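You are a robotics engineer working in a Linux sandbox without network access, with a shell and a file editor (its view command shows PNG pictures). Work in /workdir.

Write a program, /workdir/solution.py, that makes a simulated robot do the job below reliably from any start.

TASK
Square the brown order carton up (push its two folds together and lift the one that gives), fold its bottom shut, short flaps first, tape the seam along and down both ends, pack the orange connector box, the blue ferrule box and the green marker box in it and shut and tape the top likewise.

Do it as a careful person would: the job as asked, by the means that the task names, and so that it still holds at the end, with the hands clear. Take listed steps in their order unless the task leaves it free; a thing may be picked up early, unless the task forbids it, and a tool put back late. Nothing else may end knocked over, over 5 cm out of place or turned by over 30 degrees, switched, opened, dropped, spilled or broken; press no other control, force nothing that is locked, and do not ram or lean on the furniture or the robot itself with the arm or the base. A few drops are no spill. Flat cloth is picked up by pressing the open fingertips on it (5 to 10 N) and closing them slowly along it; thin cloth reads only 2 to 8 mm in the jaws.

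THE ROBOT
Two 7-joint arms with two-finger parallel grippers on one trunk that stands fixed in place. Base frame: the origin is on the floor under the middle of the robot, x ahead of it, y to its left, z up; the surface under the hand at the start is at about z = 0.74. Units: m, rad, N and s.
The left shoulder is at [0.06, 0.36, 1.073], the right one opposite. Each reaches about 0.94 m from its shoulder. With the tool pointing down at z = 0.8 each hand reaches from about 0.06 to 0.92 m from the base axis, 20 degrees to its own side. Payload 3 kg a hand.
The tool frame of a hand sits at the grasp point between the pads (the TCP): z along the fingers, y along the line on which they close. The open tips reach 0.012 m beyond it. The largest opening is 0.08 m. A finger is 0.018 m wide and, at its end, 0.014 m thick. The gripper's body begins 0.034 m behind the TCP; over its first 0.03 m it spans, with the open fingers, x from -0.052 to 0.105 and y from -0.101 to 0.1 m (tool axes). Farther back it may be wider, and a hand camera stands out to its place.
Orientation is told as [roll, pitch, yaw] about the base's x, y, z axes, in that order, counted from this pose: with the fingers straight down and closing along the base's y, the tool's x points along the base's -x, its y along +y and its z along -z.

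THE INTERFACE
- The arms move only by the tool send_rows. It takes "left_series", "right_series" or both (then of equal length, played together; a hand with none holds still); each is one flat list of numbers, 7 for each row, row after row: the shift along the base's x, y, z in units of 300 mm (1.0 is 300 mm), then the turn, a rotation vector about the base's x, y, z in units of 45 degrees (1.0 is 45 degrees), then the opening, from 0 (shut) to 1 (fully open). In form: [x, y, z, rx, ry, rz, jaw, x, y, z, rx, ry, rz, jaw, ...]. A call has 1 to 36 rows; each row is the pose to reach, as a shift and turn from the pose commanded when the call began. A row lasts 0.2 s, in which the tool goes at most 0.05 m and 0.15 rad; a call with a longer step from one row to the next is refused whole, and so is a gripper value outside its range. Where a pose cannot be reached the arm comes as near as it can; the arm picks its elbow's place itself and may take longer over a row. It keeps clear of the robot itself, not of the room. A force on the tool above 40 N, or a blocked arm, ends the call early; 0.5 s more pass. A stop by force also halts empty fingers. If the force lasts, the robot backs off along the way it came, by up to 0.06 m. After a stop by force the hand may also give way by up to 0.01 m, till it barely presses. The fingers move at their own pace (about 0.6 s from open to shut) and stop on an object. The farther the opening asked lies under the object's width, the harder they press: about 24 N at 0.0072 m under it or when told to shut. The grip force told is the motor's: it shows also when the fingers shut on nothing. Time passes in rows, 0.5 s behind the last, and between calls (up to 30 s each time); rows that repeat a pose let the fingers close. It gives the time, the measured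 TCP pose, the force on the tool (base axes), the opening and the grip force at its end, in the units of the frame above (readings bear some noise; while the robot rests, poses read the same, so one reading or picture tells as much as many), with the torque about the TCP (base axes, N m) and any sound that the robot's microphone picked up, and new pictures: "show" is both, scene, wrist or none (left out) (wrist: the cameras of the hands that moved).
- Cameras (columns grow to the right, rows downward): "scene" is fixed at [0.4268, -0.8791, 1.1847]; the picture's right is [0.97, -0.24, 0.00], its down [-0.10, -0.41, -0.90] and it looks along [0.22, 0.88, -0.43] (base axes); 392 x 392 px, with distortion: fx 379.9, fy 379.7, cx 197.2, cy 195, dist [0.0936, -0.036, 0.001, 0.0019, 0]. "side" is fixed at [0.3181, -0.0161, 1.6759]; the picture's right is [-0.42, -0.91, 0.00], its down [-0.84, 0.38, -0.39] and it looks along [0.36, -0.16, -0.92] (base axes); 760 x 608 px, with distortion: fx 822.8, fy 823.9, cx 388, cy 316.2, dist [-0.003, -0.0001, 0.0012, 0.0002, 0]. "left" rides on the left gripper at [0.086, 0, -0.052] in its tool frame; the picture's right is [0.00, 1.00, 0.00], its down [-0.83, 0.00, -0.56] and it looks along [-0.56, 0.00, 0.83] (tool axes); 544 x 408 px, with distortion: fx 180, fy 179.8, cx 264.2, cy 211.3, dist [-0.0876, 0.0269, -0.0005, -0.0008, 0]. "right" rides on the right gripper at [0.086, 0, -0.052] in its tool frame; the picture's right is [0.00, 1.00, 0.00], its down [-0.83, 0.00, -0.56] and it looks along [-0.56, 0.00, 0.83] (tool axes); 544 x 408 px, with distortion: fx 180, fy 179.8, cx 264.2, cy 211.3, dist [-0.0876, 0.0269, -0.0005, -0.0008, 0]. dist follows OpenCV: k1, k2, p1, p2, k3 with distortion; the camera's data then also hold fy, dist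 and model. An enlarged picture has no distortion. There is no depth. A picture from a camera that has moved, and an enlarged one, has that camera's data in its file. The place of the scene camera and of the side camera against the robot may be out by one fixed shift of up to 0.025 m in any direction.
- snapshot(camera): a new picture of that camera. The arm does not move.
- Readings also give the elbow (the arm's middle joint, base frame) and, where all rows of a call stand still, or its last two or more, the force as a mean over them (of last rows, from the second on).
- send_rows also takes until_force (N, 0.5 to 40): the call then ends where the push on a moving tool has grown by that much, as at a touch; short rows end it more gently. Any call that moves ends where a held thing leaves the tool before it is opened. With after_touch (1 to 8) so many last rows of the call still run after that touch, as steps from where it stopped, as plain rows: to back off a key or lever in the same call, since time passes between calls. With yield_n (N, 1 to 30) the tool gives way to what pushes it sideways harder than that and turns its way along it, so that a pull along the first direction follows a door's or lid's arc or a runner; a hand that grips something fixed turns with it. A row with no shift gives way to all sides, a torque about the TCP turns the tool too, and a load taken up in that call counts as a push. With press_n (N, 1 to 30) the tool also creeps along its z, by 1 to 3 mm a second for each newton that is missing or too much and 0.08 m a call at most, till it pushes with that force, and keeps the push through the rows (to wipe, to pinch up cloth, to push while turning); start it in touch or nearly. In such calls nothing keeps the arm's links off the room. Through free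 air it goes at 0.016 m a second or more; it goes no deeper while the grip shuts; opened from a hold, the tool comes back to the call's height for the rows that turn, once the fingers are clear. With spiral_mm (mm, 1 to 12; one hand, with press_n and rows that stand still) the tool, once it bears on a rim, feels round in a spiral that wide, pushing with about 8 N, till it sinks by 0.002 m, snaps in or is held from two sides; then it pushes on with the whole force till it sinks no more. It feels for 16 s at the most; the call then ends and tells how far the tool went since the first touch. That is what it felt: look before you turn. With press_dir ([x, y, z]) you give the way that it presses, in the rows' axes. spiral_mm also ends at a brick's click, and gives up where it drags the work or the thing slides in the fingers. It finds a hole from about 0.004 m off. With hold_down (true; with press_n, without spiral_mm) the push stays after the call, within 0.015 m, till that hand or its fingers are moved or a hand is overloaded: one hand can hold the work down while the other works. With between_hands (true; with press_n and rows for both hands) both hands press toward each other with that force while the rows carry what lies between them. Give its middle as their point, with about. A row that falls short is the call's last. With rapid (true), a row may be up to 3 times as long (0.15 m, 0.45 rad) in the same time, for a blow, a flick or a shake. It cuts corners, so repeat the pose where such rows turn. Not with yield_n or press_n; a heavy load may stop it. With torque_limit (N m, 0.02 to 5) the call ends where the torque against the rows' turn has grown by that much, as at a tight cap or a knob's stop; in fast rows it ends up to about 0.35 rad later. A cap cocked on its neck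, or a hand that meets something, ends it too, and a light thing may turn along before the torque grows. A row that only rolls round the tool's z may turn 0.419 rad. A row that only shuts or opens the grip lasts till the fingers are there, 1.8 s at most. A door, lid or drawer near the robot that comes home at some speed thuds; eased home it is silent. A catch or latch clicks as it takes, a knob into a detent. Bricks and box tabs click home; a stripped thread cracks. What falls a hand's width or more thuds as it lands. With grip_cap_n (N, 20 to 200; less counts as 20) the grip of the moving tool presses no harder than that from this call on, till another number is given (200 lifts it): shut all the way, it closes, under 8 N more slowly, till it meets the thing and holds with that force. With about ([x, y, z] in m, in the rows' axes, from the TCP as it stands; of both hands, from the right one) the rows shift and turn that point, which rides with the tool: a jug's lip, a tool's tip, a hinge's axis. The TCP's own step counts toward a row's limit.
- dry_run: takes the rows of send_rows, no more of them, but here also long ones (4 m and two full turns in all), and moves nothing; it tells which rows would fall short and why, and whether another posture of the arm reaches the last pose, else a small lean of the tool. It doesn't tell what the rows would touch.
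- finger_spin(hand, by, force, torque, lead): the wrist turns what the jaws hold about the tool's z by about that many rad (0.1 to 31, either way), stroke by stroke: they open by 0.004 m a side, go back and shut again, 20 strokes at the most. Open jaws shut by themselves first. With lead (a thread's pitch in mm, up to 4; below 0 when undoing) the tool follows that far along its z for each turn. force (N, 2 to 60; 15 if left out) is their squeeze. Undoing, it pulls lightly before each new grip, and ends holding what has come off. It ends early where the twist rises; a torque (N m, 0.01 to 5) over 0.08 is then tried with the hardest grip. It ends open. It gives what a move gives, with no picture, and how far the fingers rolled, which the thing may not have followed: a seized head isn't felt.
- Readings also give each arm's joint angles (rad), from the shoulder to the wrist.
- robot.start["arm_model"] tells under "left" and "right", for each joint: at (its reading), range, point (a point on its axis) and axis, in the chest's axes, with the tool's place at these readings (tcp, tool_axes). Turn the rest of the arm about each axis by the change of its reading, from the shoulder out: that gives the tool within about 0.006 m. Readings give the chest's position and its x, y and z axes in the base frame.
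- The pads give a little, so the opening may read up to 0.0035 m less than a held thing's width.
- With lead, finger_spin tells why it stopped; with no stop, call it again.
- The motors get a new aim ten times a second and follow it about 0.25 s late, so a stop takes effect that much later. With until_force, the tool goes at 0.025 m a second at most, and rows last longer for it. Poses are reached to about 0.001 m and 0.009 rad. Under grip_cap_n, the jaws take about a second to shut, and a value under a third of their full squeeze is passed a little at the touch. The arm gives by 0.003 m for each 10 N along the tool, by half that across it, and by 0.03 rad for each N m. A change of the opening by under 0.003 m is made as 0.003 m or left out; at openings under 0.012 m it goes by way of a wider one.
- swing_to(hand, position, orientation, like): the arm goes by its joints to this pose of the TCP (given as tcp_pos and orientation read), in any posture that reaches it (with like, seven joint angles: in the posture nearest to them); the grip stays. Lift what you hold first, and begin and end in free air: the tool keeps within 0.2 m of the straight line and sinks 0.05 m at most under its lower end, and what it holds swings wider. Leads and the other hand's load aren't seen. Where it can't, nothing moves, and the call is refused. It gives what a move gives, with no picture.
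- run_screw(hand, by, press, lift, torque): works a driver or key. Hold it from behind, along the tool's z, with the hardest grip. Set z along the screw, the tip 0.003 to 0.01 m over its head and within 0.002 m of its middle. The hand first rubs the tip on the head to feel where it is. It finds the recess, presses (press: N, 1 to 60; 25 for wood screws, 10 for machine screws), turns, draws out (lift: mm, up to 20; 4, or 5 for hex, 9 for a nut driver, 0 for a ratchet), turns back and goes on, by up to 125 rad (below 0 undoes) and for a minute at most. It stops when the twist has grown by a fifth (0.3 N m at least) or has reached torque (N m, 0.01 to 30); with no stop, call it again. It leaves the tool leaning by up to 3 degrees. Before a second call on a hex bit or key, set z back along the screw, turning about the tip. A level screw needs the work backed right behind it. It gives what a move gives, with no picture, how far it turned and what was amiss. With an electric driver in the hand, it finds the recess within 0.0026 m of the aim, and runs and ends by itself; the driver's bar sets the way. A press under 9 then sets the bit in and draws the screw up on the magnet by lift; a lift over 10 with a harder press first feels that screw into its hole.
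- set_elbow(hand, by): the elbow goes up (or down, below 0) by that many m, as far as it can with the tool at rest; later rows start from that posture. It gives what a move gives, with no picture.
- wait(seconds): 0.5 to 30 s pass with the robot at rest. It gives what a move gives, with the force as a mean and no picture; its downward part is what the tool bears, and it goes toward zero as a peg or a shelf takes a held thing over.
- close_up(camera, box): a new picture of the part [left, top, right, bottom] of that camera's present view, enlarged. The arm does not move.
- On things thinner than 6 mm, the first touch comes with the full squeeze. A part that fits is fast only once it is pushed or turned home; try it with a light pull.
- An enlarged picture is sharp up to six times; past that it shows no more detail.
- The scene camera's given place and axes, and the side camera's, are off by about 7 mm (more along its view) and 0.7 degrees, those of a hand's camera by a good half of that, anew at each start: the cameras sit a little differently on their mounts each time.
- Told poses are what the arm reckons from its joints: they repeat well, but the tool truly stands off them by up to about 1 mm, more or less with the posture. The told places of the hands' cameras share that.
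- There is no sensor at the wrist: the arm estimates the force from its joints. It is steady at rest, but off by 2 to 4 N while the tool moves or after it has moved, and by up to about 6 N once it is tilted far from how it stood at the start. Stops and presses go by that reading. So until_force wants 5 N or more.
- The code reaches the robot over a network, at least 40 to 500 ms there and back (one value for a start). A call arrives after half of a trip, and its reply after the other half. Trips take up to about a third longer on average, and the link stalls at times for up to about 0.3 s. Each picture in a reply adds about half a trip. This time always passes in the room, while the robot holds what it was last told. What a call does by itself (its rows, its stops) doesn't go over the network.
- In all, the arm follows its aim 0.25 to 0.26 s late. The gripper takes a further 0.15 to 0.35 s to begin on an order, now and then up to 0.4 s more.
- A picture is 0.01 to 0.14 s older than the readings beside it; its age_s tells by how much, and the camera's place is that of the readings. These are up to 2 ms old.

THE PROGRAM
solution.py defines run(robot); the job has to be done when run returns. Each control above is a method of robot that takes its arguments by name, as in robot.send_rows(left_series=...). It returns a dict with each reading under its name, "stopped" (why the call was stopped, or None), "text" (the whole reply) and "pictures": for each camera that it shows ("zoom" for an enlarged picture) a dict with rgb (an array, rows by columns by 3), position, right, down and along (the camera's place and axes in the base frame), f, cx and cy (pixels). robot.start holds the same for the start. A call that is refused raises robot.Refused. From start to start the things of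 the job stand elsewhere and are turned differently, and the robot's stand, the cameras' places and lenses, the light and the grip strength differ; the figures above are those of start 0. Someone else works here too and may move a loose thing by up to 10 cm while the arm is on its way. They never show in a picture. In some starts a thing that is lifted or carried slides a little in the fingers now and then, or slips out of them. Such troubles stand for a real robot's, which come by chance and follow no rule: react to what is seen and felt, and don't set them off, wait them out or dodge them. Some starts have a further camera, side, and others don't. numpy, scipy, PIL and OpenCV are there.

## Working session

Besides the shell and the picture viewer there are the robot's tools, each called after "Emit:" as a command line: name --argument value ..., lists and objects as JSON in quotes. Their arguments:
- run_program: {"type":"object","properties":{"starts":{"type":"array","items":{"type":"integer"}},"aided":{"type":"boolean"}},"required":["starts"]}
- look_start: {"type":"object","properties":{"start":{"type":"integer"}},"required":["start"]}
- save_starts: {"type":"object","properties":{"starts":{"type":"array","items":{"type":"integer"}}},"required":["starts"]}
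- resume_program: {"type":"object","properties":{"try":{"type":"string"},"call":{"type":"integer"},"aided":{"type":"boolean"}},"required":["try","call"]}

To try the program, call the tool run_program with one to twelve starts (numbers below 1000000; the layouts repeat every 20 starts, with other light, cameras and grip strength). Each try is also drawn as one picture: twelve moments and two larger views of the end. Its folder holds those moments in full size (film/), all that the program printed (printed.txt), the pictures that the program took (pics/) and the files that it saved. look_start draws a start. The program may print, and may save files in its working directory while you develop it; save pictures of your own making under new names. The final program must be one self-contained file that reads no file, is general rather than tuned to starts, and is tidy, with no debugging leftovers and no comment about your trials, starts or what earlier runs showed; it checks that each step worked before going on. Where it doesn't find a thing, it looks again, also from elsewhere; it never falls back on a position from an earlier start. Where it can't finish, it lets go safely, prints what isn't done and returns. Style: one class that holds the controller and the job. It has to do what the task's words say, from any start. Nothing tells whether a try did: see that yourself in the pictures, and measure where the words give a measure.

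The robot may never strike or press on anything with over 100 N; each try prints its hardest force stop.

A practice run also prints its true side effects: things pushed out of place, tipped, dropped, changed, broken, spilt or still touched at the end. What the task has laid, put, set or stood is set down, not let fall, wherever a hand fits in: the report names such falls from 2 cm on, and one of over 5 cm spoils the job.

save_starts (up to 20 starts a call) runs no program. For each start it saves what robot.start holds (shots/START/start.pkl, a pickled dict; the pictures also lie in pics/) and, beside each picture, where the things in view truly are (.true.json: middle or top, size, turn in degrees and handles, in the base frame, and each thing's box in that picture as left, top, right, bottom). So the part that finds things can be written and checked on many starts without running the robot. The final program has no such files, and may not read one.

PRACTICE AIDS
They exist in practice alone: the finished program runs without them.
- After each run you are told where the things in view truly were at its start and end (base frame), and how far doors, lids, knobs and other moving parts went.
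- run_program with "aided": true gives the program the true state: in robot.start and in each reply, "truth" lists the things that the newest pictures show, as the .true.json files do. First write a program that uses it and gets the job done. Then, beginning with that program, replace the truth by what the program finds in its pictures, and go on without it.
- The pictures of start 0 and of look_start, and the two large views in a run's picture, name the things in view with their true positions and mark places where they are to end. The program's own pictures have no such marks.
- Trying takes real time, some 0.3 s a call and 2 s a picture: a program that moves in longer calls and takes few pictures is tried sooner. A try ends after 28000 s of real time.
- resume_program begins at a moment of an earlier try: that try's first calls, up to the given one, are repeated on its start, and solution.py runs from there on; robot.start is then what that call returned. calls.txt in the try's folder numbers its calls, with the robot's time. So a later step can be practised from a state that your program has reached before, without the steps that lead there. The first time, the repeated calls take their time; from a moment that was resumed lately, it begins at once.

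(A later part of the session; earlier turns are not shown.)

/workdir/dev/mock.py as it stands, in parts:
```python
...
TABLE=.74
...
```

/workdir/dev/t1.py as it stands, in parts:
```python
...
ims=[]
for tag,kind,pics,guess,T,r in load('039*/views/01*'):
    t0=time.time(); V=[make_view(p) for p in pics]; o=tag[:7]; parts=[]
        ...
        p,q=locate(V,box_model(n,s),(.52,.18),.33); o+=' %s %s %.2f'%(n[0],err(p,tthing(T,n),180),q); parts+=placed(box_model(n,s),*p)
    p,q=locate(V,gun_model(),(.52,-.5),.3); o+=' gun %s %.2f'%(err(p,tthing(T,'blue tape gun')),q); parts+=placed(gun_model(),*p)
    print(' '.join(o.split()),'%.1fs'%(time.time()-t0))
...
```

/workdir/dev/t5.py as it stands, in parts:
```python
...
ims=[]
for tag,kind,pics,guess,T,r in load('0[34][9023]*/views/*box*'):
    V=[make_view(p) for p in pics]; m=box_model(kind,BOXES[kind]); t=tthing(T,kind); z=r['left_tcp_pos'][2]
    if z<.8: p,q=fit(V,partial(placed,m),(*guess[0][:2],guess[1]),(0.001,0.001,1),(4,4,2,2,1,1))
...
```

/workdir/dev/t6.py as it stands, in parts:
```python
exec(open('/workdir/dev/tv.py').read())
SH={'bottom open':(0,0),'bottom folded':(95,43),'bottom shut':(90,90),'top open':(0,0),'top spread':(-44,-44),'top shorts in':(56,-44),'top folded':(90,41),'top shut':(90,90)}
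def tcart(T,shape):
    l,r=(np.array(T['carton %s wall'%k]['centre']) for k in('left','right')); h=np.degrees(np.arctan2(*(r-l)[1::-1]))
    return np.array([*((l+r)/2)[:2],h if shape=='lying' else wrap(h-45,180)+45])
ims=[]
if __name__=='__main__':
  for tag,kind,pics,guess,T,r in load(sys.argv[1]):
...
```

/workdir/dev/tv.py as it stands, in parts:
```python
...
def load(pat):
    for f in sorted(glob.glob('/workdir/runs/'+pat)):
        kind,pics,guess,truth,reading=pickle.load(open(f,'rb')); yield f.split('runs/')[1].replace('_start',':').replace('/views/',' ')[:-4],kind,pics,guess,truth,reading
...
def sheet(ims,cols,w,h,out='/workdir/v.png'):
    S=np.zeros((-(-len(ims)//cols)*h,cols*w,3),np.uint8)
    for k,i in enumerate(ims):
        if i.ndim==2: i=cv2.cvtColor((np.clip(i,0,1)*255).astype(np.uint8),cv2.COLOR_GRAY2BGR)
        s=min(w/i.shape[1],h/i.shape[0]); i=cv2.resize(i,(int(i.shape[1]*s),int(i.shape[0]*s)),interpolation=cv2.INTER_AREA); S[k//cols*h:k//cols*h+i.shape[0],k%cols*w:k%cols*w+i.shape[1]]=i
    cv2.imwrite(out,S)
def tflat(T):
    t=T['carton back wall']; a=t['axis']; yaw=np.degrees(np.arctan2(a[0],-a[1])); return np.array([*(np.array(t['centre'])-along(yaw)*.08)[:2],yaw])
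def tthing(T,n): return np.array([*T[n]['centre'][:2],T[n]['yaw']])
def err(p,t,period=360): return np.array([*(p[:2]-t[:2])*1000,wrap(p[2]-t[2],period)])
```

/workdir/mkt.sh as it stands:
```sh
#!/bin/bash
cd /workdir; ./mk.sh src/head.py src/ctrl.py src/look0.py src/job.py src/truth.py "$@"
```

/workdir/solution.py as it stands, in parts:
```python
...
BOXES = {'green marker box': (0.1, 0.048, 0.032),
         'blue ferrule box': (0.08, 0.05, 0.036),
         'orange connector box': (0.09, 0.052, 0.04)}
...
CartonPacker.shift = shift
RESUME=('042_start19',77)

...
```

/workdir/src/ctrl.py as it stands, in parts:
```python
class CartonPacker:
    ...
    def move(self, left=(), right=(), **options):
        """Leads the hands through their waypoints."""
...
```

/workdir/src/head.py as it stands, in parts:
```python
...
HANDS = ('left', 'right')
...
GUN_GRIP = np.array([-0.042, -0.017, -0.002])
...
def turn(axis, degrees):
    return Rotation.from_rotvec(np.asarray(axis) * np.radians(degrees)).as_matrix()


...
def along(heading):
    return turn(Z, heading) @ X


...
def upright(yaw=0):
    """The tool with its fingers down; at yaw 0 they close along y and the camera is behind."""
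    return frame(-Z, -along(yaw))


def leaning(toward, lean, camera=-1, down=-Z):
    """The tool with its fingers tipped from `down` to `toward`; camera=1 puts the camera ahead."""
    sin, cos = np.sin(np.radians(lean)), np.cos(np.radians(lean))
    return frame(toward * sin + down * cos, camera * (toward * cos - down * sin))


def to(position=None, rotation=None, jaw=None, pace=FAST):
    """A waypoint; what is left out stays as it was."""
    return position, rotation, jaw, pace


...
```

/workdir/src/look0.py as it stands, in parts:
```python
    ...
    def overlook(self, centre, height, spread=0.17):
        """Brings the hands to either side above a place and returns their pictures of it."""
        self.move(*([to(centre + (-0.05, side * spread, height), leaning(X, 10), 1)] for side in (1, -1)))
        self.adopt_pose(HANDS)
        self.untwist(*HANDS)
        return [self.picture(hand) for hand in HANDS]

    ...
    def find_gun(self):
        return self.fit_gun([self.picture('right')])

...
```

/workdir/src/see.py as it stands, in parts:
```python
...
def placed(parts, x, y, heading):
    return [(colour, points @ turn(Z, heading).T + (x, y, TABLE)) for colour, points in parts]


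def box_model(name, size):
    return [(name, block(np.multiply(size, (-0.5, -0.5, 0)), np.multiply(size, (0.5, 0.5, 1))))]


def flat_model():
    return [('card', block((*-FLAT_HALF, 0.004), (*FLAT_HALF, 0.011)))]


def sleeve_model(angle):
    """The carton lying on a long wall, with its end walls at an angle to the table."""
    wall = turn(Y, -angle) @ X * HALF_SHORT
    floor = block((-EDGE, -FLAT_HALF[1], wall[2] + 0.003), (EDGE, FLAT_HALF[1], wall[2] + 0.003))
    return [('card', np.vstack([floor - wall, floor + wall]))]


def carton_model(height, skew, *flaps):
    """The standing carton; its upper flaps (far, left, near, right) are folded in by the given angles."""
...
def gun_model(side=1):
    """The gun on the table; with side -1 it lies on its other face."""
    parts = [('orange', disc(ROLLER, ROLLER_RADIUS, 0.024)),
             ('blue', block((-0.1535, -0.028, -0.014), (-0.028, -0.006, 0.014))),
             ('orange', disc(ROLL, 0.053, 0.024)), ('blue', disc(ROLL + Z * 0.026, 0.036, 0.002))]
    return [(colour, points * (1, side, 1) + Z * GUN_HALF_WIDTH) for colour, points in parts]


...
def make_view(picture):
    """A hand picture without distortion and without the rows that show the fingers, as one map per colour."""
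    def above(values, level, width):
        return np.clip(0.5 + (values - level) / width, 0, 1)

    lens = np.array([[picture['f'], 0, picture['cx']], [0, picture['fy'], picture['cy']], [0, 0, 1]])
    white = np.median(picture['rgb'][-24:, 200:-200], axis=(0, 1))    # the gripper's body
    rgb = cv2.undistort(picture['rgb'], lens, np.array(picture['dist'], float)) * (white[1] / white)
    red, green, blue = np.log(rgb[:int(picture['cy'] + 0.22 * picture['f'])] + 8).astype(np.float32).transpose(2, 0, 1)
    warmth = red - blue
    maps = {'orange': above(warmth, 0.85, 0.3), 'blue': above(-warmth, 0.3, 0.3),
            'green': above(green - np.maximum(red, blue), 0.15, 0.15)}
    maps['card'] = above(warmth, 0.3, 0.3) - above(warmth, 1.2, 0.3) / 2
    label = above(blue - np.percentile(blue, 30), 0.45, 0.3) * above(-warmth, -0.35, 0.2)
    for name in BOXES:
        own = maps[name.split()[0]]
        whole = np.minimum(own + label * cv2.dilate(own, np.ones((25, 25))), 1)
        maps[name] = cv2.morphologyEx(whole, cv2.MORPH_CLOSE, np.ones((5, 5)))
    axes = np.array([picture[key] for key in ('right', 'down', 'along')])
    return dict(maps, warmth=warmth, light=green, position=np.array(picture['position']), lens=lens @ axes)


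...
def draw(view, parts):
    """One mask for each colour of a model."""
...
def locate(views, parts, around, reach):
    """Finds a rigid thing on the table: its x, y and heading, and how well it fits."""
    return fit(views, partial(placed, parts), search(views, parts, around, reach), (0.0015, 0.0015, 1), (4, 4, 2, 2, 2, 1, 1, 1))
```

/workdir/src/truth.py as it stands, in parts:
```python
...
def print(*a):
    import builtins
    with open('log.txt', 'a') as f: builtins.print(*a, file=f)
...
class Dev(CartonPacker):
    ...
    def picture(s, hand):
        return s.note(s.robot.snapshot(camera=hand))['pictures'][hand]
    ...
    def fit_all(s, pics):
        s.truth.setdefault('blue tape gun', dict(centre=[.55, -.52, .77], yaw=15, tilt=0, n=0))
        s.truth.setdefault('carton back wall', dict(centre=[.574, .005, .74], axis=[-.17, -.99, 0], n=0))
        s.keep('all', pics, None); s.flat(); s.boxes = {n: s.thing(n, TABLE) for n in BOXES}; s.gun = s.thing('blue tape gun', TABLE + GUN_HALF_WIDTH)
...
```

View /workdir/v.png

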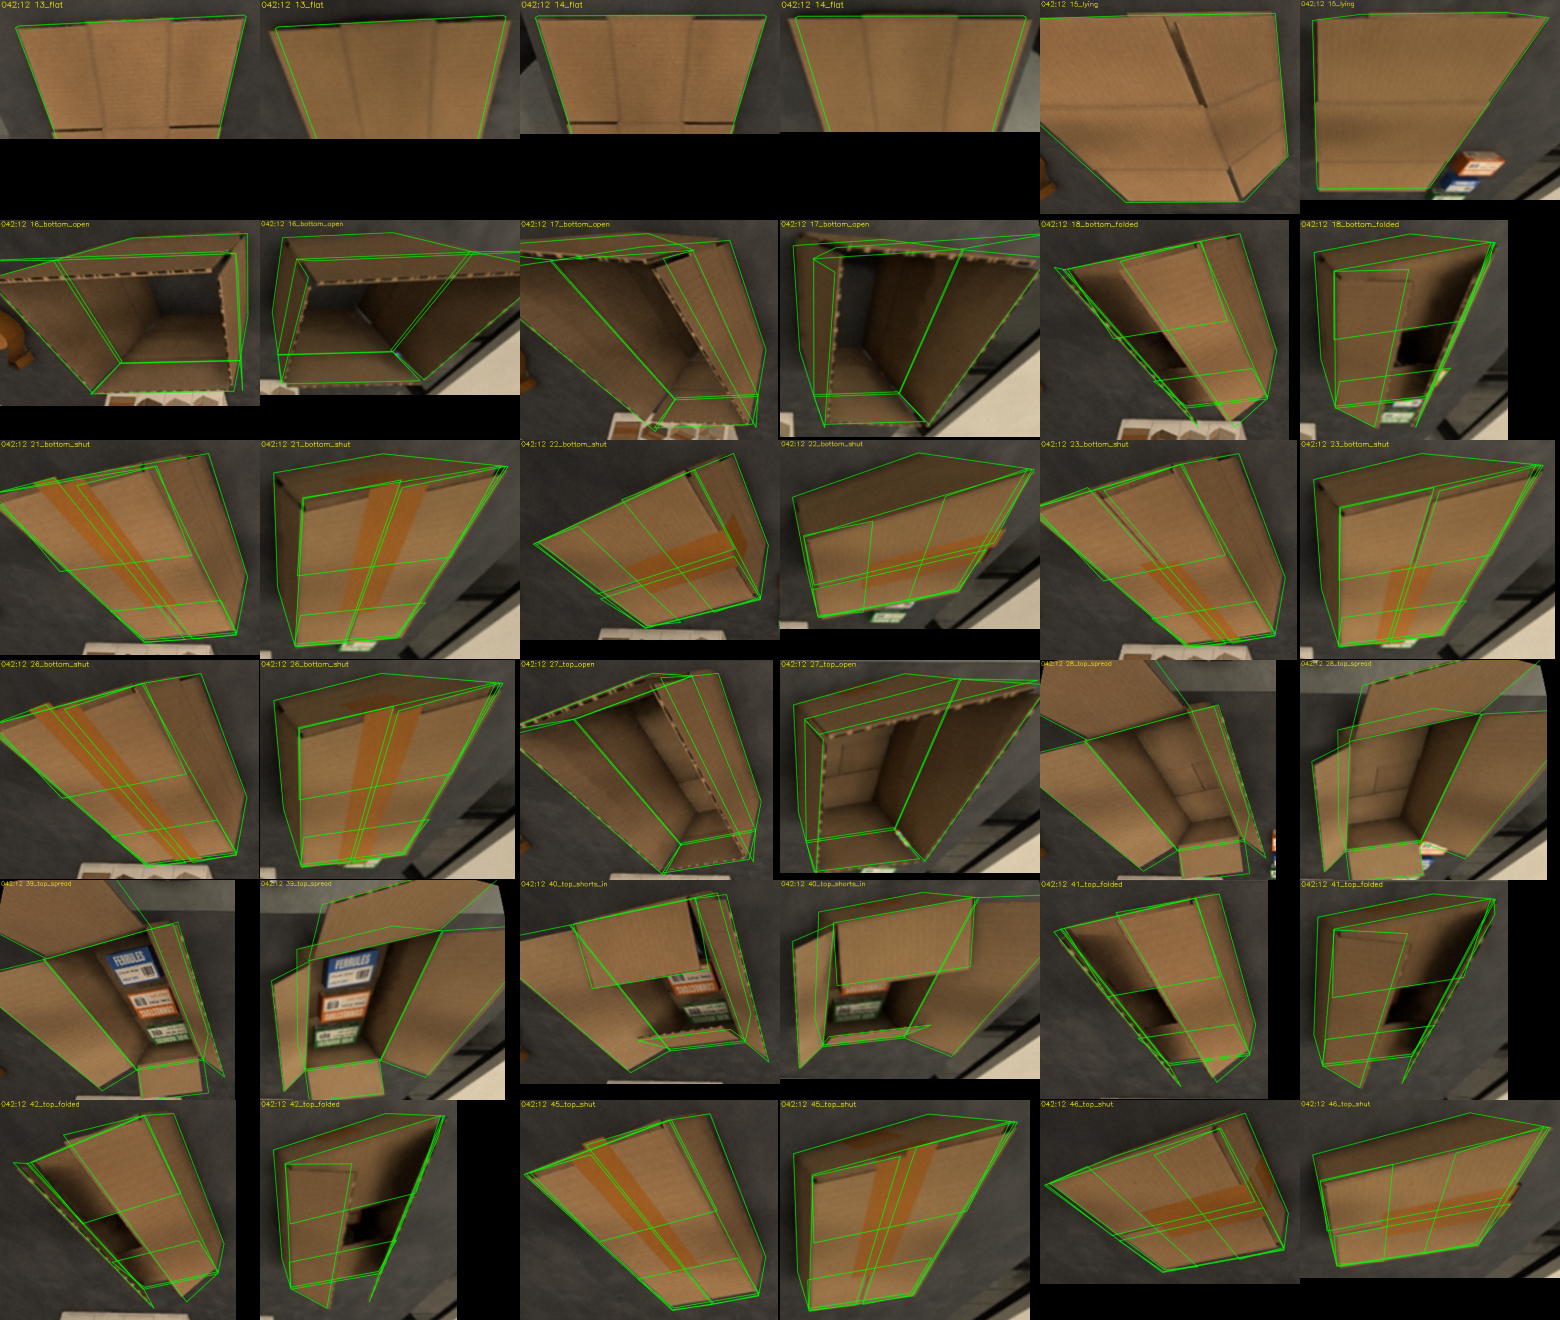

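```bash
cd /workdir && cat > dev/t7.py <<'E'
exec(open('/workdir/dev/t6.py').read().replace("__name__=='__main__'","False"))
def remount(v,p,e):
    axes=np.array([p[k] for k in('right','down','along')]); K=v['lens']@axes.T
    return dict(v,position=np.array(p['position'])+e[:3]@axes,lens=K@Rotation.from_rotvec(e[3:6]).as_matrix()@axes)
def fit2(scene,start,steps,sizes,prior=None):
    def miss(n): return np.concatenate([(m-v[c]).ravel() for v,parts in scene(n) for c,m in draw(v,parts).items()])
    n=np.array(start,float); steps=np.array(steps,float)
    for size in sizes:
        S=np.array([miss(n+s)-miss(n-s) for s in np.diag(steps)*size])/2
        W=np.zeros(len(n)) if prior is None else prior
        ch=np.linalg.solve(S@S.T+np.diag(size*2+W*size),S@miss(n)+W*n/steps); n-=np.clip(ch,-1.5,1.5)*steps*size
    return n
def calib(pics,W):
    V=[make_view(p) for p in pics]
    M=[flat_model(),*[box_model(n,s) for n,s in BOXES.items()],gun_model()]; A=[((.5,-.15),.3)]+[((.52,.18),.33)]*3+[((.52,-.5),.3)]
    P=np.concatenate([locate(V,m,*a)[0] for m,a in zip(M,A)])
    def scene(n):
        parts=sum((placed(m,*n[12+3*k:15+3*k]) for k,m in enumerate(M)),[])
        return [(remount(v,p,n[6*(k%2):][:6]),parts) for k,(v,p) in enumerate(zip(V,pics))]
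    return fit2(scene,[0]*12+list(P),([.001]*3+[.003]*3)*2+[.001,.001,.7]*5,(4,3,2,2,2),np.array(([W[0]]*3+[W[1]]*3)*2+[0]*15))
def evaluate(run,E):
    out={}
    for tag,kind,pics,guess,T,r in load(run+'/views/*'):
        if kind in('all','held','hover'): continue
        hs=[0,1] if len(pics)==2 else [1] if kind=='gun' else [0]
        V=[remount(make_view(p),p,E[6*h:6*h+6]) for p,h in zip(pics,hs)]; g=(*guess[0][:2],guess[1])
        if kind in BOXES:
            if r['left_tcp_pos'][2]<.8: continue
            p,q=locate(V,box_model(kind,BOXES[kind]),guess[0],.12); t=tthing(T,kind); k='box'
        elif kind=='gun': p,q=locate(V,gun_model(),guess[0],.12); t=tthing(T,'blue tape gun'); k=kind
        elif kind=='flat': p,q=fit(V,partial(placed,flat_model()),g,(.0015,.0015,.7)); t=tflat(T); k=kind
        elif kind=='lying': p,q=fit(V,lambda x,y,h,a: placed(sleeve_model(a),x,y,h),(*g,60),(.0015,.0015,.7,1)); t=tcart(T,kind); k=kind
        else:
            H=guess[2]; p,q=fit(V,lambda x,y,h,s: placed(carton_model(H,s,*SH[kind]*2),x,y,h),(*g,-10*(kind=='bottom open')),(.0015,.0015,.7,1)); t=tcart(T,kind); k='carton'
        out.setdefault(k,[]).append([*err(p,t,180),q*10])
    return ' '.join('%s %s'%(k,np.mean(v,0)) for k,v in out.items())
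if __name__=='__main__':
  for run in ['039_start10','039_start13','039_start3','039_start4','040_start17','040_start38','039_start12','042_start19']:
    tag,kind,pics,guess,T,r=next(load(run+'/views/01*'))
    print(run,'raw',' '.join(evaluate(run,np.zeros(12)).split()))
    for W in ((0,0),(3,30)):
        t0=time.time(); n=calib(pics,W); dt=time.time()-t0
        print('    ',' '.join(str(n[:12]*1000).split()),'%.0fs'%dt,'\n        ',' '.join(evaluate(run,n).split()))
E
python dev/t7.py
```

```text
Traceback (most recent call last):
  File "/workdir/dev/t7.py", line 40, in <module>
    print(run,'raw',' '.join(evaluate(run,np.zeros(12)).split()))
                             ~~~~~~~~^^^^^^^^^^^^^^^^^^
  File "/workdir/dev/t7.py", line 34, in evaluate
    H=guess[2]; p,q=fit(V,lambda x,y,h,s: placed(carton_model(H,s,*SH[kind]*2),x,y,h),(*g,-10*(kind=='bottom open')),(.0015,.0015,.7,1)); t=tcart(T,kind); k='carton'
                    ~~~^^^^^^^^^^^^^^^^^^^^^^^^^^^^^^^^^^^^^^^^^^^^^^^^^^^^^^^^^^^^^^^^^^^^^^^^^^^^^^^^^^^^^^^^^^^^^^^^^^^^^^^^^^^^^^^^^
  File "<string>", line 200, in fit
  File "<string>", line 195, in miss
  File "/workdir/dev/t7.py", line 34, in <lambda>
    H=guess[2]; p,q=fit(V,lambda x,y,h,s: placed(carton_model(H,s,*SH[kind]*2),x,y,h),(*g,-10*(kind=='bottom open')),(.0015,.0015,.7,1)); t=tcart(T,kind); k='carton'
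                                                                   ~~^^^^^^
KeyError: 'bottom shorts in'
```

```bash
cd /workdir && sed -i "s/if kind in('all','held','hover'): continue/if kind in('all','held','hover','bottom shorts in'): continue/" dev/t7.py && python dev/t7.py
```

```text
039_start10 raw box [-7. 2.7 -0.4 9.8] flat [-1.4 3.2 -0.1 6.7] lying [-6.5 -1.9 -0.1 5.7] carton [-3. 1. -1.8 5.9]
     [-0.4 1.7 0.3 9. -9.9 3.9 1.3 -0.7 2.6 -1.1 4.6 7.6] 3s 
         box [-4. 0.6 0. 9.9] flat [ 0.4 1.1 -0.1 8.3] lying [-3.3 -1.4 0.4 8.1] carton [ 0.4 0.1 -0.1 7.9]
     [ 0.9 3.2 0.1 5.3 -5.9 1.5 0.5 -0.8 1.9 -1.6 3.3 5.5] 3s 
         box [-3. 0.4 -0.4 9.9] flat [ 0.6 0.8 -0.1 8.3] lying [-4.4 -1.2 0.3 8.3] carton [-0.5 0.1 -0.3 7.9]
039_start13 raw box [ 3.3 0.8 -0.4 9.5] flat [0.5 1.7 0.2 8.6] lying [-1.3 -1.3 -0.2 7.2] carton [ 1.1 -1.1 -0.8 8. ]
     [-0.3 -0.3 3.2 3.2 -3.8 -0.2 -0.3 0.5 -0.7 1.7 -1.8 -0.4] 3s 
         box [ 2.7 -0.2 -0.3 9.6] flat [0.8 1.1 0.2 8.2] lying [0.5 0.9 0.4 7.8] carton [ 3.1 1.4 -0.1 8. ]
     [-0.1 -0. 3.4 2. -3. 0.1 0.1 0.7 -0.4 0.7 -0.9 -0.4] 3s 
         box [ 2.8 -0.3 -0.1 9.6] flat [0.7 1.3 0.2 8.2] lying [0.3 0.9 0.4 7.7] carton [ 3.1 1.4 -0.2 7.9]
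039_start3 raw box [-2.3 -0.8 0.4 9.7] flat [-1.4 0.4 0.5 7.1] lying [ 5.4 -3.9 0.4 5.9] carton [ 5.6 -6.3 -0.5 6.7]
     [ 3. 0.1 -0.6 -2.5 -0.6 -1.9 -3.1 1.9 -3.5 -7.4 -4.4 -7.6] 3s 
         box [ 0. -1.3 0.1 9.7] flat [ 0.8 -0.1 -0.2 7.8] lying [ 3. -2.1 0.6 6.5] carton [ 3.7 -2.4 -0.4 7.6]
     [ 2.7 -0.4 -0.5 -1.4 -0.9 -1.4 -1.8 1. -4. -3.6 -2.8 -4.6] 3s 
         box [-0. -1.1 0.2 9.7] flat [ 0.4 0.2 -0.3 7.9] lying [ 3.1 -2.2 0.7 6.5] carton [ 3.9 -2.3 -0.3 7.5]
039_start4 raw box [-3.8 4.8 -0.6 6.3] flat [1.2 2.4 0.1 7.5] lying [-5.2 -1.9 -0.5 5.8] carton [-4.4 -3.3 -2.6 7. ]
     [-1.4 -0.8 6.4 12.4 -1.7 7.8 0.1 -0.6 -0. 2.1 -4.1 -0.5] 3s 
         box [-2.4 1. -0.2 8. ] flat [-0.5 0.2 0.2 8.2] lying [-2.6 -2. 0. 7.1] carton [-0.1 -1.7 -0.6 7.6]
     [-1.3 2.3 5.1 5.8 -1.3 5.4 0.6 -0.5 0.2 1.3 -2.5 -0.7] 3s 
         box [-1.7 0.4 -0.3 7.2] flat [-0.3 -0.2 0.2 8.4] lying [-3.1 -2. 0.1 6.7] carton [-0.6 -2.7 -0.8 7.7]
040_start17 raw box [ 1.2 0.7 -0.2 8.4] flat [ 0.5 -0.8 -0.1 6.7] lying [2.7 1.3 0.7 5.8] carton [ 3.6 -0. 1.1 5.1] gun [ 0.2 -0. -0.1 7.5]
     [ 1.4 0.1 -3.5 -1.6 1.3 -1.2 -1.3 2.5 -3.2 0.4 -3.7 -6.5] 3s 
         box [ 1.4 1.1 -0.5 9.1] flat [ 0.9 0.6 -0.3 7.5] lying [1.1 0.7 0.4 6.9] carton [2.4 1.3 0.2 6.3] gun [ 2.4 -0.2 -0.3 8.2]
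     [ 1. -0.2 -3.3 -0.8 0.3 -0.5 -0.5 2.5 -3. 0.3 -2.5 -5. ] 3s 
         box [ 1.3 1.3 -0.4 9. ] flat [ 0.6 0.8 -0.3 7.5] lying [1.3 0.9 0.5 6.8] carton [2.5 1.3 0.4 6.1] gun [ 2.4 0.2 -0.3 8.2]
040_start38 raw box [-1. 1.8 -0.6 8.9] flat [-2.6 1.1 0.2 6.2] lying [-6.3 -0.1 0.2 8.5] carton [-4.4 5.7 -0.9 6.8] gun [6.4 2.9 0.2 8. ]
     [-0.6 -0.5 0. 3.4 -5. -0.5 0.2 -2.5 5.4 -1.4 -0.4 -0.3] 3s 
         box [-0.7 1.5 -0.5 8.9] flat [-1.5 0.4 0.3 6.9] lying [-4.5 -0.4 0.1 8.1] carton [-3.6 5. -0.4 7.3] gun [ 3. 1.3 -0.2 8.3]
     [ 0.4 0.1 0.9 1.4 -2.1 0.1 0. -2.4 5.2 -1.2 -0.4 -0.1] 3s 
         box [-0.4 1.1 -0.6 9.2] flat [-1.7 0.2 0.1 6.8] lying [-4.6 -0.2 0.1 8.2] carton [-3.4 5. -0.4 7.3] gun [ 3.3 1.3 -0.2 8.3]
039_start12 raw box [-1.4 -0.3 -0.3 9.5] flat [-0.2 2.1 0.4 5.3] lying [-2.5 0.2 0.7 7.8] carton [-0.8 2.3 -0.9 6.7]
     [ 0.7 -0.3 2.5 3.6 -1.8 6.7 1.7 -1.5 3.3 -0.4 2.2 4.5] 3s 
         box [-0.1 -0.6 0. 9.8] flat [0.2 1. 0.3 5.3] lying [-0.5 0.3 0.9 7.8] carton [ 1.3 2.3 -0.1 7.9]
     [ 0.5 0.4 2.7 2.2 -1.3 4. 1.5 -1.5 3.1 -0.5 1.8 3.3] 3s 
         box [ 0.1 -1. -0. 9.8] flat [0.1 0.7 0.3 5.3] lying [-0.6 0.5 0.8 7.7] carton [ 1.2 2.5 -0.2 7.9]
042_start19 raw box [ 0.3 2.7 -0.1 9.8] flat [ 1.5 2.1 -0.1 7.7] lying [-2.5 -3.6 0.2 6.5] carton [-0.9 -1.4 0.1 6.5] gun [ 3.4 0.8 -0.2 8.5]
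     [ 1. 1.3 -0.3 8.7 -3.4 2. 0.6 1.3 0.7 -0.5 5.2 -1.9] 3s 
         box [1.6 0.4 0.1 9.6] flat [ 2.9 0.9 -0.1 8.6] lying [ 1.1 -2.9 0.4 7.5] carton [ 2.3 -1.3 -0.1 7.1] gun [ 5. 1. -0.4 8.5]
     [ 1.4 2.7 0.2 4.2 -2. 1.5 -0.2 0.9 1.1 0.1 3.1 -1.4] 3s 
         box [ 1.8 -0.2 -0. 9.6] flat [ 3. 0.5 -0.1 8.6] lying [ 0.7 -3. 0.4 7.5] carton [ 2.2 -1.5 0.1 7.1] gun [ 4.9 0.5 -0.4 8.5]
```

```bash
cd /workdir && cat > dev/t8.py <<'E'
exec(open('/workdir/dev/tv.py').read())
np.set_printoptions(precision=2)
ims=[]
for s in range(20):
    st=pickle.load(open('/workdir/shots/%d/start.pkl'%s,'rb'))
    for h in HANDS:
        p=st['pictures'][h]; R=Rotation.from_euler('xyz',st[h+'_orientation']).as_matrix()@upright()
        if s<5: print(s,h,R.T@(np.array(p['position'])-st[h+'_tcp_pos'])*1000,R.T@p['along'],p['f'],p['cx'],p['cy'],p['dist'],st[h+'_grip_width'])
        K=np.array([[p['f'],0,p['cx']],[0,p['fy'],p['cy']],[0,0,1]]); N=np.array([[180,0,190],[0,180,-30.],[0,0,1]])
        im=cv2.undistort(p['rgb'],K,np.array(p['dist'],float),None,N)[:150,:380,::-1].copy()
        for x in (110,270): cv2.line(im,(x,0),(x,150),(0,255,0))
        cv2.line(im,(0,30),(380,30),(0,255,0)); ims.append(im)
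sheet(ims[:24],4,380,150)
print(list(p))
E
python dev/t8.py
```

```text
0 left [ 85.2   -0.65 -51.2 ] [-0.56  0.    0.83] 180.0 264.2 211.3 [-0.09  0.03 -0.   -0.    0.  ] 0.08
0 right [ 85.4    0.43 -53.  ] [-0.56 -0.    0.83] 180.0 264.2 211.3 [-0.09  0.03 -0.   -0.    0.  ] 0.08
1 left [ 85.5   -0.43 -51.5 ] [-0.56 -0.    0.83] 180.0 264.2 211.3 [-0.09  0.03 -0.   -0.    0.  ] 0.0799
1 right [ 86.1   0.6 -52.4] [-0.56 -0.    0.83] 180.0 264.2 211.3 [-0.09  0.03 -0.   -0.    0.  ] 0.0799
2 left [ 86.3   1.2 -51. ] [-0.56  0.    0.83] 180.0 264.2 211.3 [-0.09  0.03 -0.   -0.    0.  ] 0.0799
2 right [ 87.3   0.6 -52.4] [-0.56  0.    0.83] 180.0 264.2 211.3 [-0.09  0.03 -0.   -0.    0.  ] 0.0799
3 left [ 85.2   -0.73 -51.3 ] [-0.56  0.    0.83] 180.0 264.2 211.3 [-0.09  0.03 -0.   -0.    0.  ] 0.0799
3 right [ 85.5    0.37 -52.6 ] [-0.56 -0.    0.83] 180.0 264.2 211.3 [-0.09  0.03 -0.   -0.    0.  ] 0.0799
4 left [ 87.4  -1.  -51.1] [-0.56  0.    0.83] 180.0 264.2 211.3 [-0.09  0.03 -0.   -0.    0.  ] 0.08
4 right [ 86.1  -1.2 -52.8] [-0.56  0.    0.83] 180.0 264.2 211.3 [-0.09  0.03 -0.   -0.    0.  ] 0.08
['position', 'right', 'down', 'along', 'f', 'cx', 'cy', 'fy', 'dist', 'model', 'age_s', 'rgb']
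```

View /workdir/v.png

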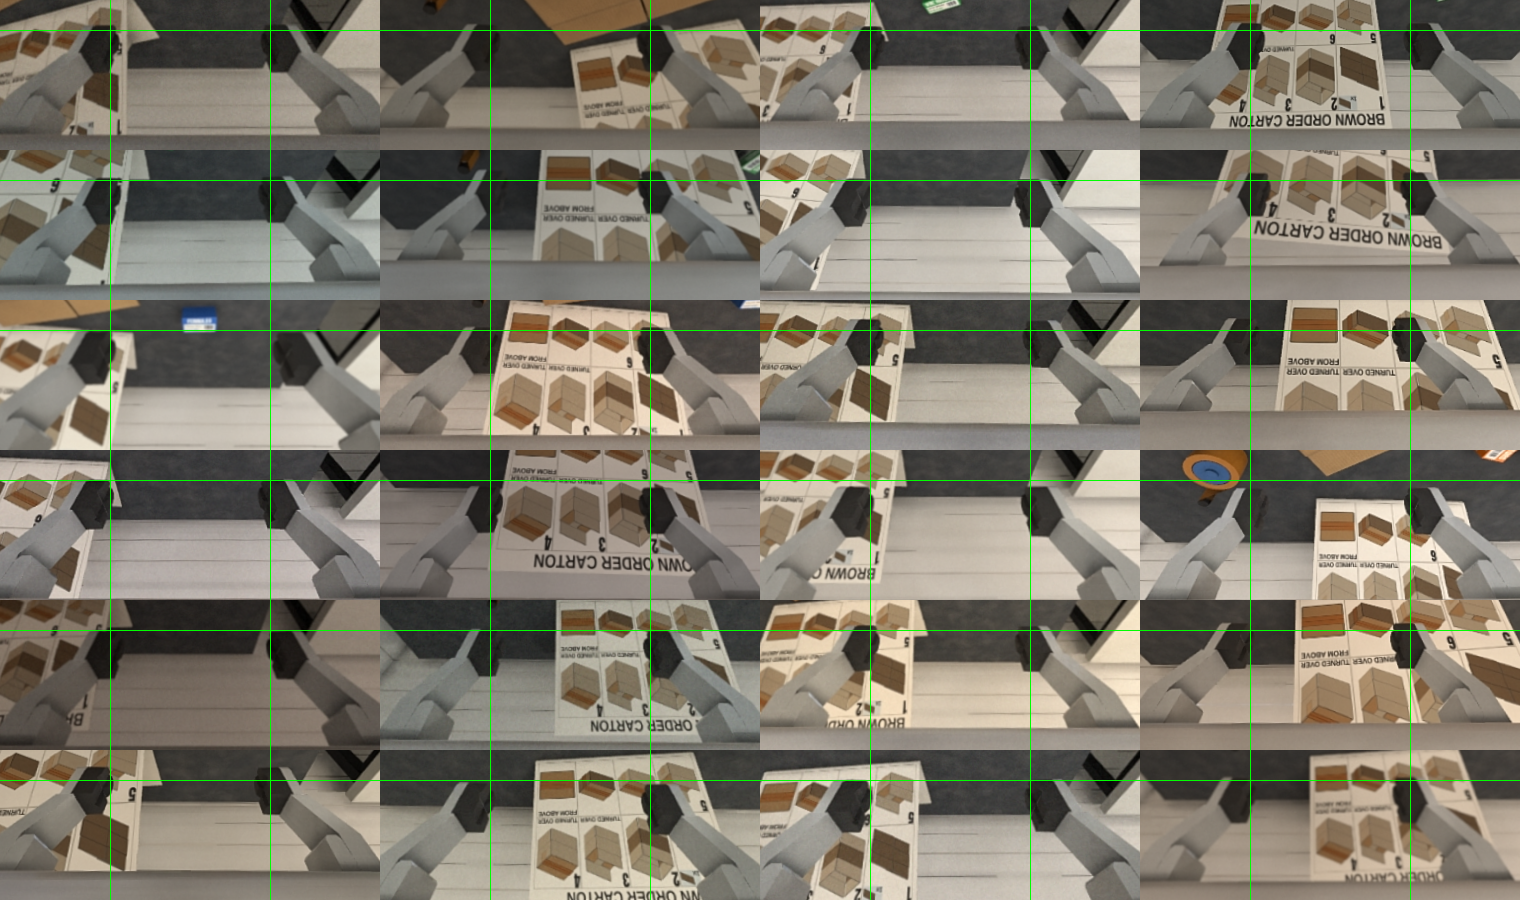

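```bash
cd /workdir && cat > dev/t9.py <<'E'
exec(open('/workdir/dev/t7.py').read().replace("__name__=='__main__'","False"))
from scipy.optimize import least_squares
from itertools import combinations
sift=cv2.SIFT_create(contrastThreshold=0.015)
def feats(p):
    K=np.array([[p['f'],0,p['cx']],[0,p['fy'],p['cy']],[0,0,1]]); g=cv2.cvtColor(p['rgb'],cv2.COLOR_RGB2GRAY)
    m=np.zeros_like(g); m[:250]=1; m[250:345,220:310]=1
    kp,d=sift.detectAndCompute(g,m); xy=cv2.undistortPoints(np.array([k.pt for k in kp],np.float32)[:,None]-.25,K,np.array(p['dist'],float))[:,0]
    r=np.c_[xy,np.ones(len(xy))]; return r/np.linalg.norm(r,axis=1)[:,None],d
def handeye(pics,hands,verbose=False):
    F=[feats(p) for p in pics]; A=[np.array([p[k] for k in('right','down','along')]) for p in pics]; pairs=[]
    for i,j in combinations(range(len(pics)),2):
        m=[(a.queryIdx,a.trainIdx) for a,b in cv2.BFMatcher().knnMatch(F[i][1],F[j][1],k=2) if a.distance<.75*b.distance]
        if len(m)>3 and np.linalg.norm(np.subtract(pics[i]['position'],pics[j]['position']))>.05: m=np.array(m); pairs.append((i,j,F[i][0][m[:,0]],F[j][0][m[:,1]]))
    def res(e):
        out=[]
        P=[np.array(p['position'])+e[6*h:6*h+3]@a for p,a,h in zip(pics,A,hands)]; R=[Rotation.from_rotvec(e[6*h+3:6*h+6]).as_matrix()@a for a,h in zip(A,hands)]
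        for i,j,a,b in pairs:
            a,b,t=a@R[i],b@R[j],P[j]-P[i]; na,nb=np.cross(t,a),np.cross(t,b); out.append((na*b).sum(1)/np.sqrt((na*na).sum(1)+(nb*nb).sum(1))*180/.5)
        return np.concatenate(out+[e/np.array(([.0025]*3+[.004]*3)*2)])
    e=np.zeros(12)
    for fs in (6,1.5): e=least_squares(res,e,loss='cauchy',f_scale=fs,x_scale=.003).x
    r=res(e); return e,len(r),(abs(r)<2).sum()
if __name__=='__main__':
  for run in ['039_start10','039_start13','039_start3','039_start4','040_start17','040_start38','039_start12','042_start19']:
    L=list(load(run+'/views/*')); pics=[];hands=[]
    for tag,kind,ps,guess,T,r in L:
        if kind=='lying': break
        pics+=ps; hands+=[0,1,0,1][:len(ps)]
    for n in (4,len(pics)):
        t0=time.time(); e,a,b=handeye(pics[:n],hands[:n]); dt=time.time()-t0
        print(run,n,' '.join(str(e*1000).split()),a,b,'%.0fs'%dt,'\n        ',' '.join(evaluate(run,e).split()))
E
python dev/t9.py
```

```text
Traceback (most recent call last):
  File "/workdir/dev/t9.py", line 1, in <module>
    exec(open('/workdir/dev/t7.py').read().replace("__name__=='__main__'","False"))
    ~~~~^^^^^^^^^^^^^^^^^^^^^^^^^^^^^^^^^^^^^^^^^^^^^^^^^^^^^^^^^^^^^^^^^^^^^^^^^^^
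  File "<string>", line 1, in <module>
  File "<string>", line 8, in <module>
IndexError: list index out of range
```

```bash
cd /workdir && sed -i "1s/.*/__name__='x'; exec(open('\/workdir\/dev\/t7.py').read()); __name__='__main__'/" dev/t9.py && python dev/t9.py
```

```text
039_start10 4 [ 7.8 1.7 -0.1 11.5 5.5 6. 1.4 0.5 3. -0.9 -0.3 14.5] 199 89 0s 
         box [ 0.4 3.4 -0.5 9.9] flat [ 0.9 1.4 -0.4 8.2] lying [-3.9 0.1 0.5 8.3] carton [-0.4 0.2 -0.2 8. ]
039_start10 13 [ 4.1 7.9 -0.9 6.7 -1.2 5.5 1.2 0.7 2.1 1. 6. 2.7] 1667 328 2s 
         box [ 1.3 -1.9 0.1 9.1] flat [ 1.1 -0.4 -0.1 8.1] lying [-0.7 -2.2 0.2 8.6] carton [ 3. -1.7 -0. 7.6]
039_start13 4 [ 0.1 4.2 1.4 -2.1 -0.8 1.4 1.6 -0.3 0.3 7.9 -0.4 3. ] 252 107 0s 
         box [ 0.6 -2.1 -0.2 9.3] flat [-0.1 0.7 -0. 8. ] lying [ 1.4 -1.1 0.1 7.6] carton [ 4.1 -1.1 -0.1 7.9]
039_start13 11 [ 0.3 5.4 3.6 -5.7 1.4 -1.4 -1.3 0.6 0.9 3.6 -5.3 3. ] 1638 374 1s 
         box [-0.3 -2.8 -0.6 9.5] flat [0.2 0.1 0.3 7.4] lying [ 1.4 -0.9 0.1 7.8] carton [ 3.7 -0.7 0. 8.1]
039_start3 4 [ -42.2 97. -12.2 -177.8 -70.8 -24.2 -3.4 -2.4 -0.7 -2.5 -1.9 -5.6] 242 106 0s 
         box [-39.2 -33.5 4.5 1.2] flat [-4.2 -5.6 2.8 3.9] lying [10.7 -5.2 2. 2.4] carton [ 7.8 -14. 2.6 3.9]
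039_start3 11 [ 5.3 0.2 3.5 -8.9 5.8 1.1 -9.4 -4.3 -2.9 5.6 -15.7 1.3] 1278 305 1s 
         box [ 1.1 -1.6 0. 9.6] flat [ 2.2 -1. 0.5 7.7] lying [ 2. -3.6 1.1 6.6] carton [ 2.5 -3.8 0.8 6.5]
039_start4 4 [-2.3 0.8 14.4 14.9 0.3 3.8 0. 2.2 2. 2.9 -2.5 -0.7] 149 64 0s 
         box [-0.5 -2.9 -0.5 9. ] flat [-0.9 -0.7 0.8 5.9] lying [ 2.3 -1.5 -0. 7.2] carton [ 4.8 -0.7 -0.3 6.9]
039_start4 11 [-3.2 2.8 9.8 10.3 -0.9 4.1 0. 2.8 0.5 2.4 -3.1 -0.1] 1194 211 1s 
         box [-1.4 -3. -0.7 8.4] flat [-1.3 -0.5 0.8 6.5] lying [ 0.4 -2.6 -0. 7.3] carton [ 3. -0.9 -0.7 7.7]
040_start17 4 [-23.7 -53.9 -32.6 101.1 -75.3 -3.9 -1. -1.2 -0.9 -0.2 0.2 -5.7] 253 126 0s 
         box [-13. 9. 2. 9.3] flat [0.7 4.8 0.4 4.9] lying [-4.8 5.5 -1.1 3.7] carton [-4.2 1. -1.6 3.6] gun [-1.3 -1. -0.4 7.5]
040_start17 11 [ -0.9 -0.8 -11.3 12.5 -1.9 -5.6 1.3 8.6 -9.8 -3.5 0.1 -2. ] 1322 289 1s 
         box [ 0.7 0.8 -0.6 9.1] flat [-0.4 1.7 -0.2 6.9] lying [0. 0.6 0.3 8. ] carton [ 1.4 2.2 -0.6 7.8] gun [7.6 2.2 0.3 8.3]
040_start38 4 [-0.2 0.9 -0.6 8. -3.9 2.4 0.1 0.5 4.2 -1.8 -2.6 -2.9] 176 95 0s 
         box [-0.7 -0.3 -0.9 8.3] flat [-1.5 0.3 0.3 6.1] lying [-2.9 -0.3 0.3 8.5] carton [-1.4 5.7 -0.7 7. ] gun [ 6.1 3. -0.1 8.2]
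040_start38 11 [-1.8 1.6 0.3 2.2 -7. 2.6 0.3 -1.2 7.4 -2.4 -1.6 -2. ] 1317 292 2s 
         box [-1.6 -0.1 -0.3 8.7] flat [-2.4 0.3 0.1 7. ] lying [-2.7 -0.6 0.3 8.1] carton [-1.5 4.5 -0.3 7.1] gun [ 4.6 2. -0.4 8.3]
039_start12 4 [ 8.6 1.8 -1.6 20.2 26.8 1.3 -65.9 -1.8 1.4 14.8 -89.5 -2. ] 190 45 0s 
         box [ 3.4 -2.6 -1.1 7.9] flat [ 7. -0.4 3.6 3.3] lying [ -2.4 -15.7 2. 3.8] carton [-0.1 -9.7 1.9 4.4]
039_start12 13 [ 0.6 -0.2 2.6 7.2 1.4 3.6 2.9 -6.5 7.9 4.9 3.9 12.3] 2150 328 4s 
         box [ 0.1 -1.6 -0.1 9.8] flat [-0.5 -0.1 0.5 5.3] lying [ 0.2 -1. 1.3 7.3] carton [ 1.5 -1.8 0.5 7.3]
042_start19 4 [12.6 -0.5 0.3 -2.4 18.8 17.1 7.2 1. 0.5 1.8 11.5 2.8] 236 90 0s 
         box [7.9 3.8 0.2 9.8] flat [ 2.8 3.3 -0.7 6.9] lying [-1.4 -1. -0.4 5.9] carton [-0. 1.1 -0.2 6.2] gun [ 2.8 5.4 -0.4 8.4]
042_start19 16 [ -0.7 3.5 -0.5 7.7 -9.1 4.2 -0.7 -14.7 -3.1 33.2 8.6 1. ] 2264 317 2s 
         box [ 1.1 -1.4 0.3 9.3] flat [ 4.2 -4.1 0.1 7.9] lying [ 1.3 -4.5 1. 6.4] carton [ 1.6 -3. 0.9 5.8] gun [-1.4 -5.2 -0.4 8.4]
```

```bash
cd /workdir && cat > dev/t10.py <<'E'
__name__='x'; exec(open('/workdir/dev/t7.py').read())
def truth_parts(kind,T,guess):
    if kind=='all': return placed(flat_model(),*tflat(T))+sum((placed(box_model(n,s),*tthing(T,n)) for n,s in BOXES.items()),[])+placed(gun_model(),*tthing(T,'blue tape gun'))
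    if kind in BOXES: return placed(box_model(kind,BOXES[kind]),*tthing(T,kind))
    if kind=='gun': return placed(gun_model(),*tthing(T,'blue tape gun'))
    if kind=='flat': return placed(flat_model(),*tflat(T))
    k=T['carton back wall']['now']
    if kind=='lying': return placed(sleeve_model(180-k),*tcart(T,kind))
    if kind in SH: return placed(carton_model(guess[2],(k-90)*(-1 if 'bottom' in kind else 1),*SH[kind]*2),*tcart(T,kind))
def reference(run):
    S=[]
    for tag,kind,pics,guess,T,r in list(load(run+'/views/*'))[:24]:
        P=truth_parts(kind,T,guess)
        if P is None: continue
        hs=[0,1,0,1][:len(pics)] if kind!='gun' else [1]
        S+=[(make_view(p),p,h,P) for p,h in zip(pics,hs)]
    return np.concatenate([fit2(lambda n:[(remount(v,p,n),P) for v,p,h,P in S if h==hand],[0]*6,[.001]*3+[.003]*3,(4,3,2,2,1,1)) for hand in(0,1)])
R={}
for run in ['039_start10','039_start13','039_start3','039_start4','042_start17','042_start38','042_start12','042_start19']:
    R[run]=e=reference(run); print(run,' '.join(str(e*1000).split()),'\n        ',' '.join(evaluate(run,e).split()))
pickle.dump(R,open('/workdir/dev/ref.pkl','wb')); A=np.array(list(R.values())).reshape(-1,6)*1000; print(A.mean(0),A.std(0))
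E
python dev/t10.py
```

```text
039_start10 [ 3.2 3.5 0.4 11.1 -2.9 0.2 0.7 -1.3 3.7 -1. 4.1 4.6] 
         box [-1. 0.4 -0.6 9.8] flat [ 1. -0.3 -0.3 8.7] lying [-2.6 -1. 0.2 8.5] carton [ 1. 0.1 -0.4 8.1]
039_start13 [-2.1 1.5 1. 3. -5. -6. -1.1 -1.3 -0.7 2.8 -3.8 0.9] 
         box [ 1.1 0. -0.4 9.5] flat [ 0.3 -0. 0.3 8.5] lying [-0.7 -0.4 0.2 7.9] carton [ 2. -0. 0.2 7.9]
039_start3 [ 3. 0. -2.4 -4.3 0.3 -7. -3.2 2.2 -5.3 -10.4 -6.8 -4.6] 
         box [ 0.3 -0.5 -0.1 9.5] flat [ 0.6 -0. -0.4 8.5] lying [ 0.3 -1.2 0.7 6.8] carton [ 0.9 -1.1 -0.5 7.8]
039_start4 [-0.1 0.6 5.5 13.4 -1.1 2.6 0.1 0.4 -0.9 1.7 -4. -2.3] 
         box [-0.9 1.2 -0.3 7.4] flat [ 0.2 -0.2 -0.1 8.1] lying [-2.5 -0.6 -0.1 7.4] carton [ 0.1 -0. -0.8 8. ]
042_start17 [-1.5 1.4 -7.9 -1.3 -1.7 -5.7 -2.7 2.8 -6.6 -1.2 -7.3 -5. ] 
         box [ 0.6 0.5 -0.3 9.4] flat [-0.4 0.7 0.2 8.3] lying [-1.3 -1.2 0.6 7.4] carton [0.3 0.1 0.2 7.4] gun [ 1.8 -0.3 -0.1 8.3]
042_start38 [ 0.3 0.9 1.7 5.8 -4.8 3.9 -0.6 -2.6 4.6 3.4 1. -4. ] 
         box [-0. -0.8 0.1 8.6] flat [-0.7 -1.4 0.1 6.5] lying [-1.9 -0.8 0.5 8.1] carton [-0.1 0.2 0. 8.3] gun [ 4. 0. -0.6 8.3]
042_start12 [ 1.4 -0.7 0.5 6.1 -1.5 5. 0.8 -4.5 3.3 2.6 2. 0.6] 
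         box [ 0.6 -0.1 0.1 9.6] flat [0.8 1.4 0.1 5.8] lying [-1.3 0.2 0.5 8.2] carton [0.5 0.1 0.1 7.9] gun [ 3.7 -0.2 -0.4 8.3]
042_start19 [ 0.3 2.9 -1.6 5.7 -2.8 -3.3 -0.4 0.4 -2.2 0.3 0.3 -0.2] 
         box [ 1.1 -0.2 -0.4 9.2] flat [ 2.3 -0.1 -0.1 8.7] lying [-1.4 -2.2 0.6 7.8] carton [ 0.1 -0.5 0.1 7.7] gun [ 3.9 0.8 -0.1 8.5]
[-0.1  0.4 -0.4  2.4 -2.1 -1.3] [1.7 2.1 3.8 5.5 3.1 3.9]
```

```bash
cd /workdir && cat > dev/x2.py <<'E'


def run(robot):
    s = Dev(robot)
    pics = s.overlook(np.array([0.47, -0.07, TABLE]), 0.36, 0.27)
    for l, r, yaw, lean in (((0.42, 0.08, 1.05), (0.42, -0.33, 1.05), 60, 0), ((0.5, 0.2, 1.02), (0.5, -0.36, 1.06), -90, 10), ((0.64, 0.15, 1.05), (0.64, -0.33, 1.05), -160, 5)):
        s.move([to(np.array(l), leaning(along(yaw), lean))], [to(np.array(r), leaning(along(-yaw), lean))])
        pics += [s.picture(h) for h in HANDS]
    s.fit_all(pics)
    centre, heading = s.gun
    s.move([to(np.array([.5, .2, 1.05]), upright(-90))], [to(np.array([.5, -.36, 1.05]), upright(80))])
    s.move(right=[to(centre + turn(Z, heading) @ GUN_GRIP + Z * 0.17, upright(heading), 1)])
    s.find_gun()
    s.move(right=[to(centre + turn(Z, heading) @ GUN_GRIP + Z * 0.09, upright(heading), 1)])
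    s.find_gun()
E
./mkt.sh dev/x2.py && python dev/mock.py 17 13 2>&1 | tail; cat mock/*/log.txt 2>/dev/null | tail -5
```

```text
mock 17: calls 17, t 21 swings 0 
mock 13: calls 17, t 21 swings 0 
```

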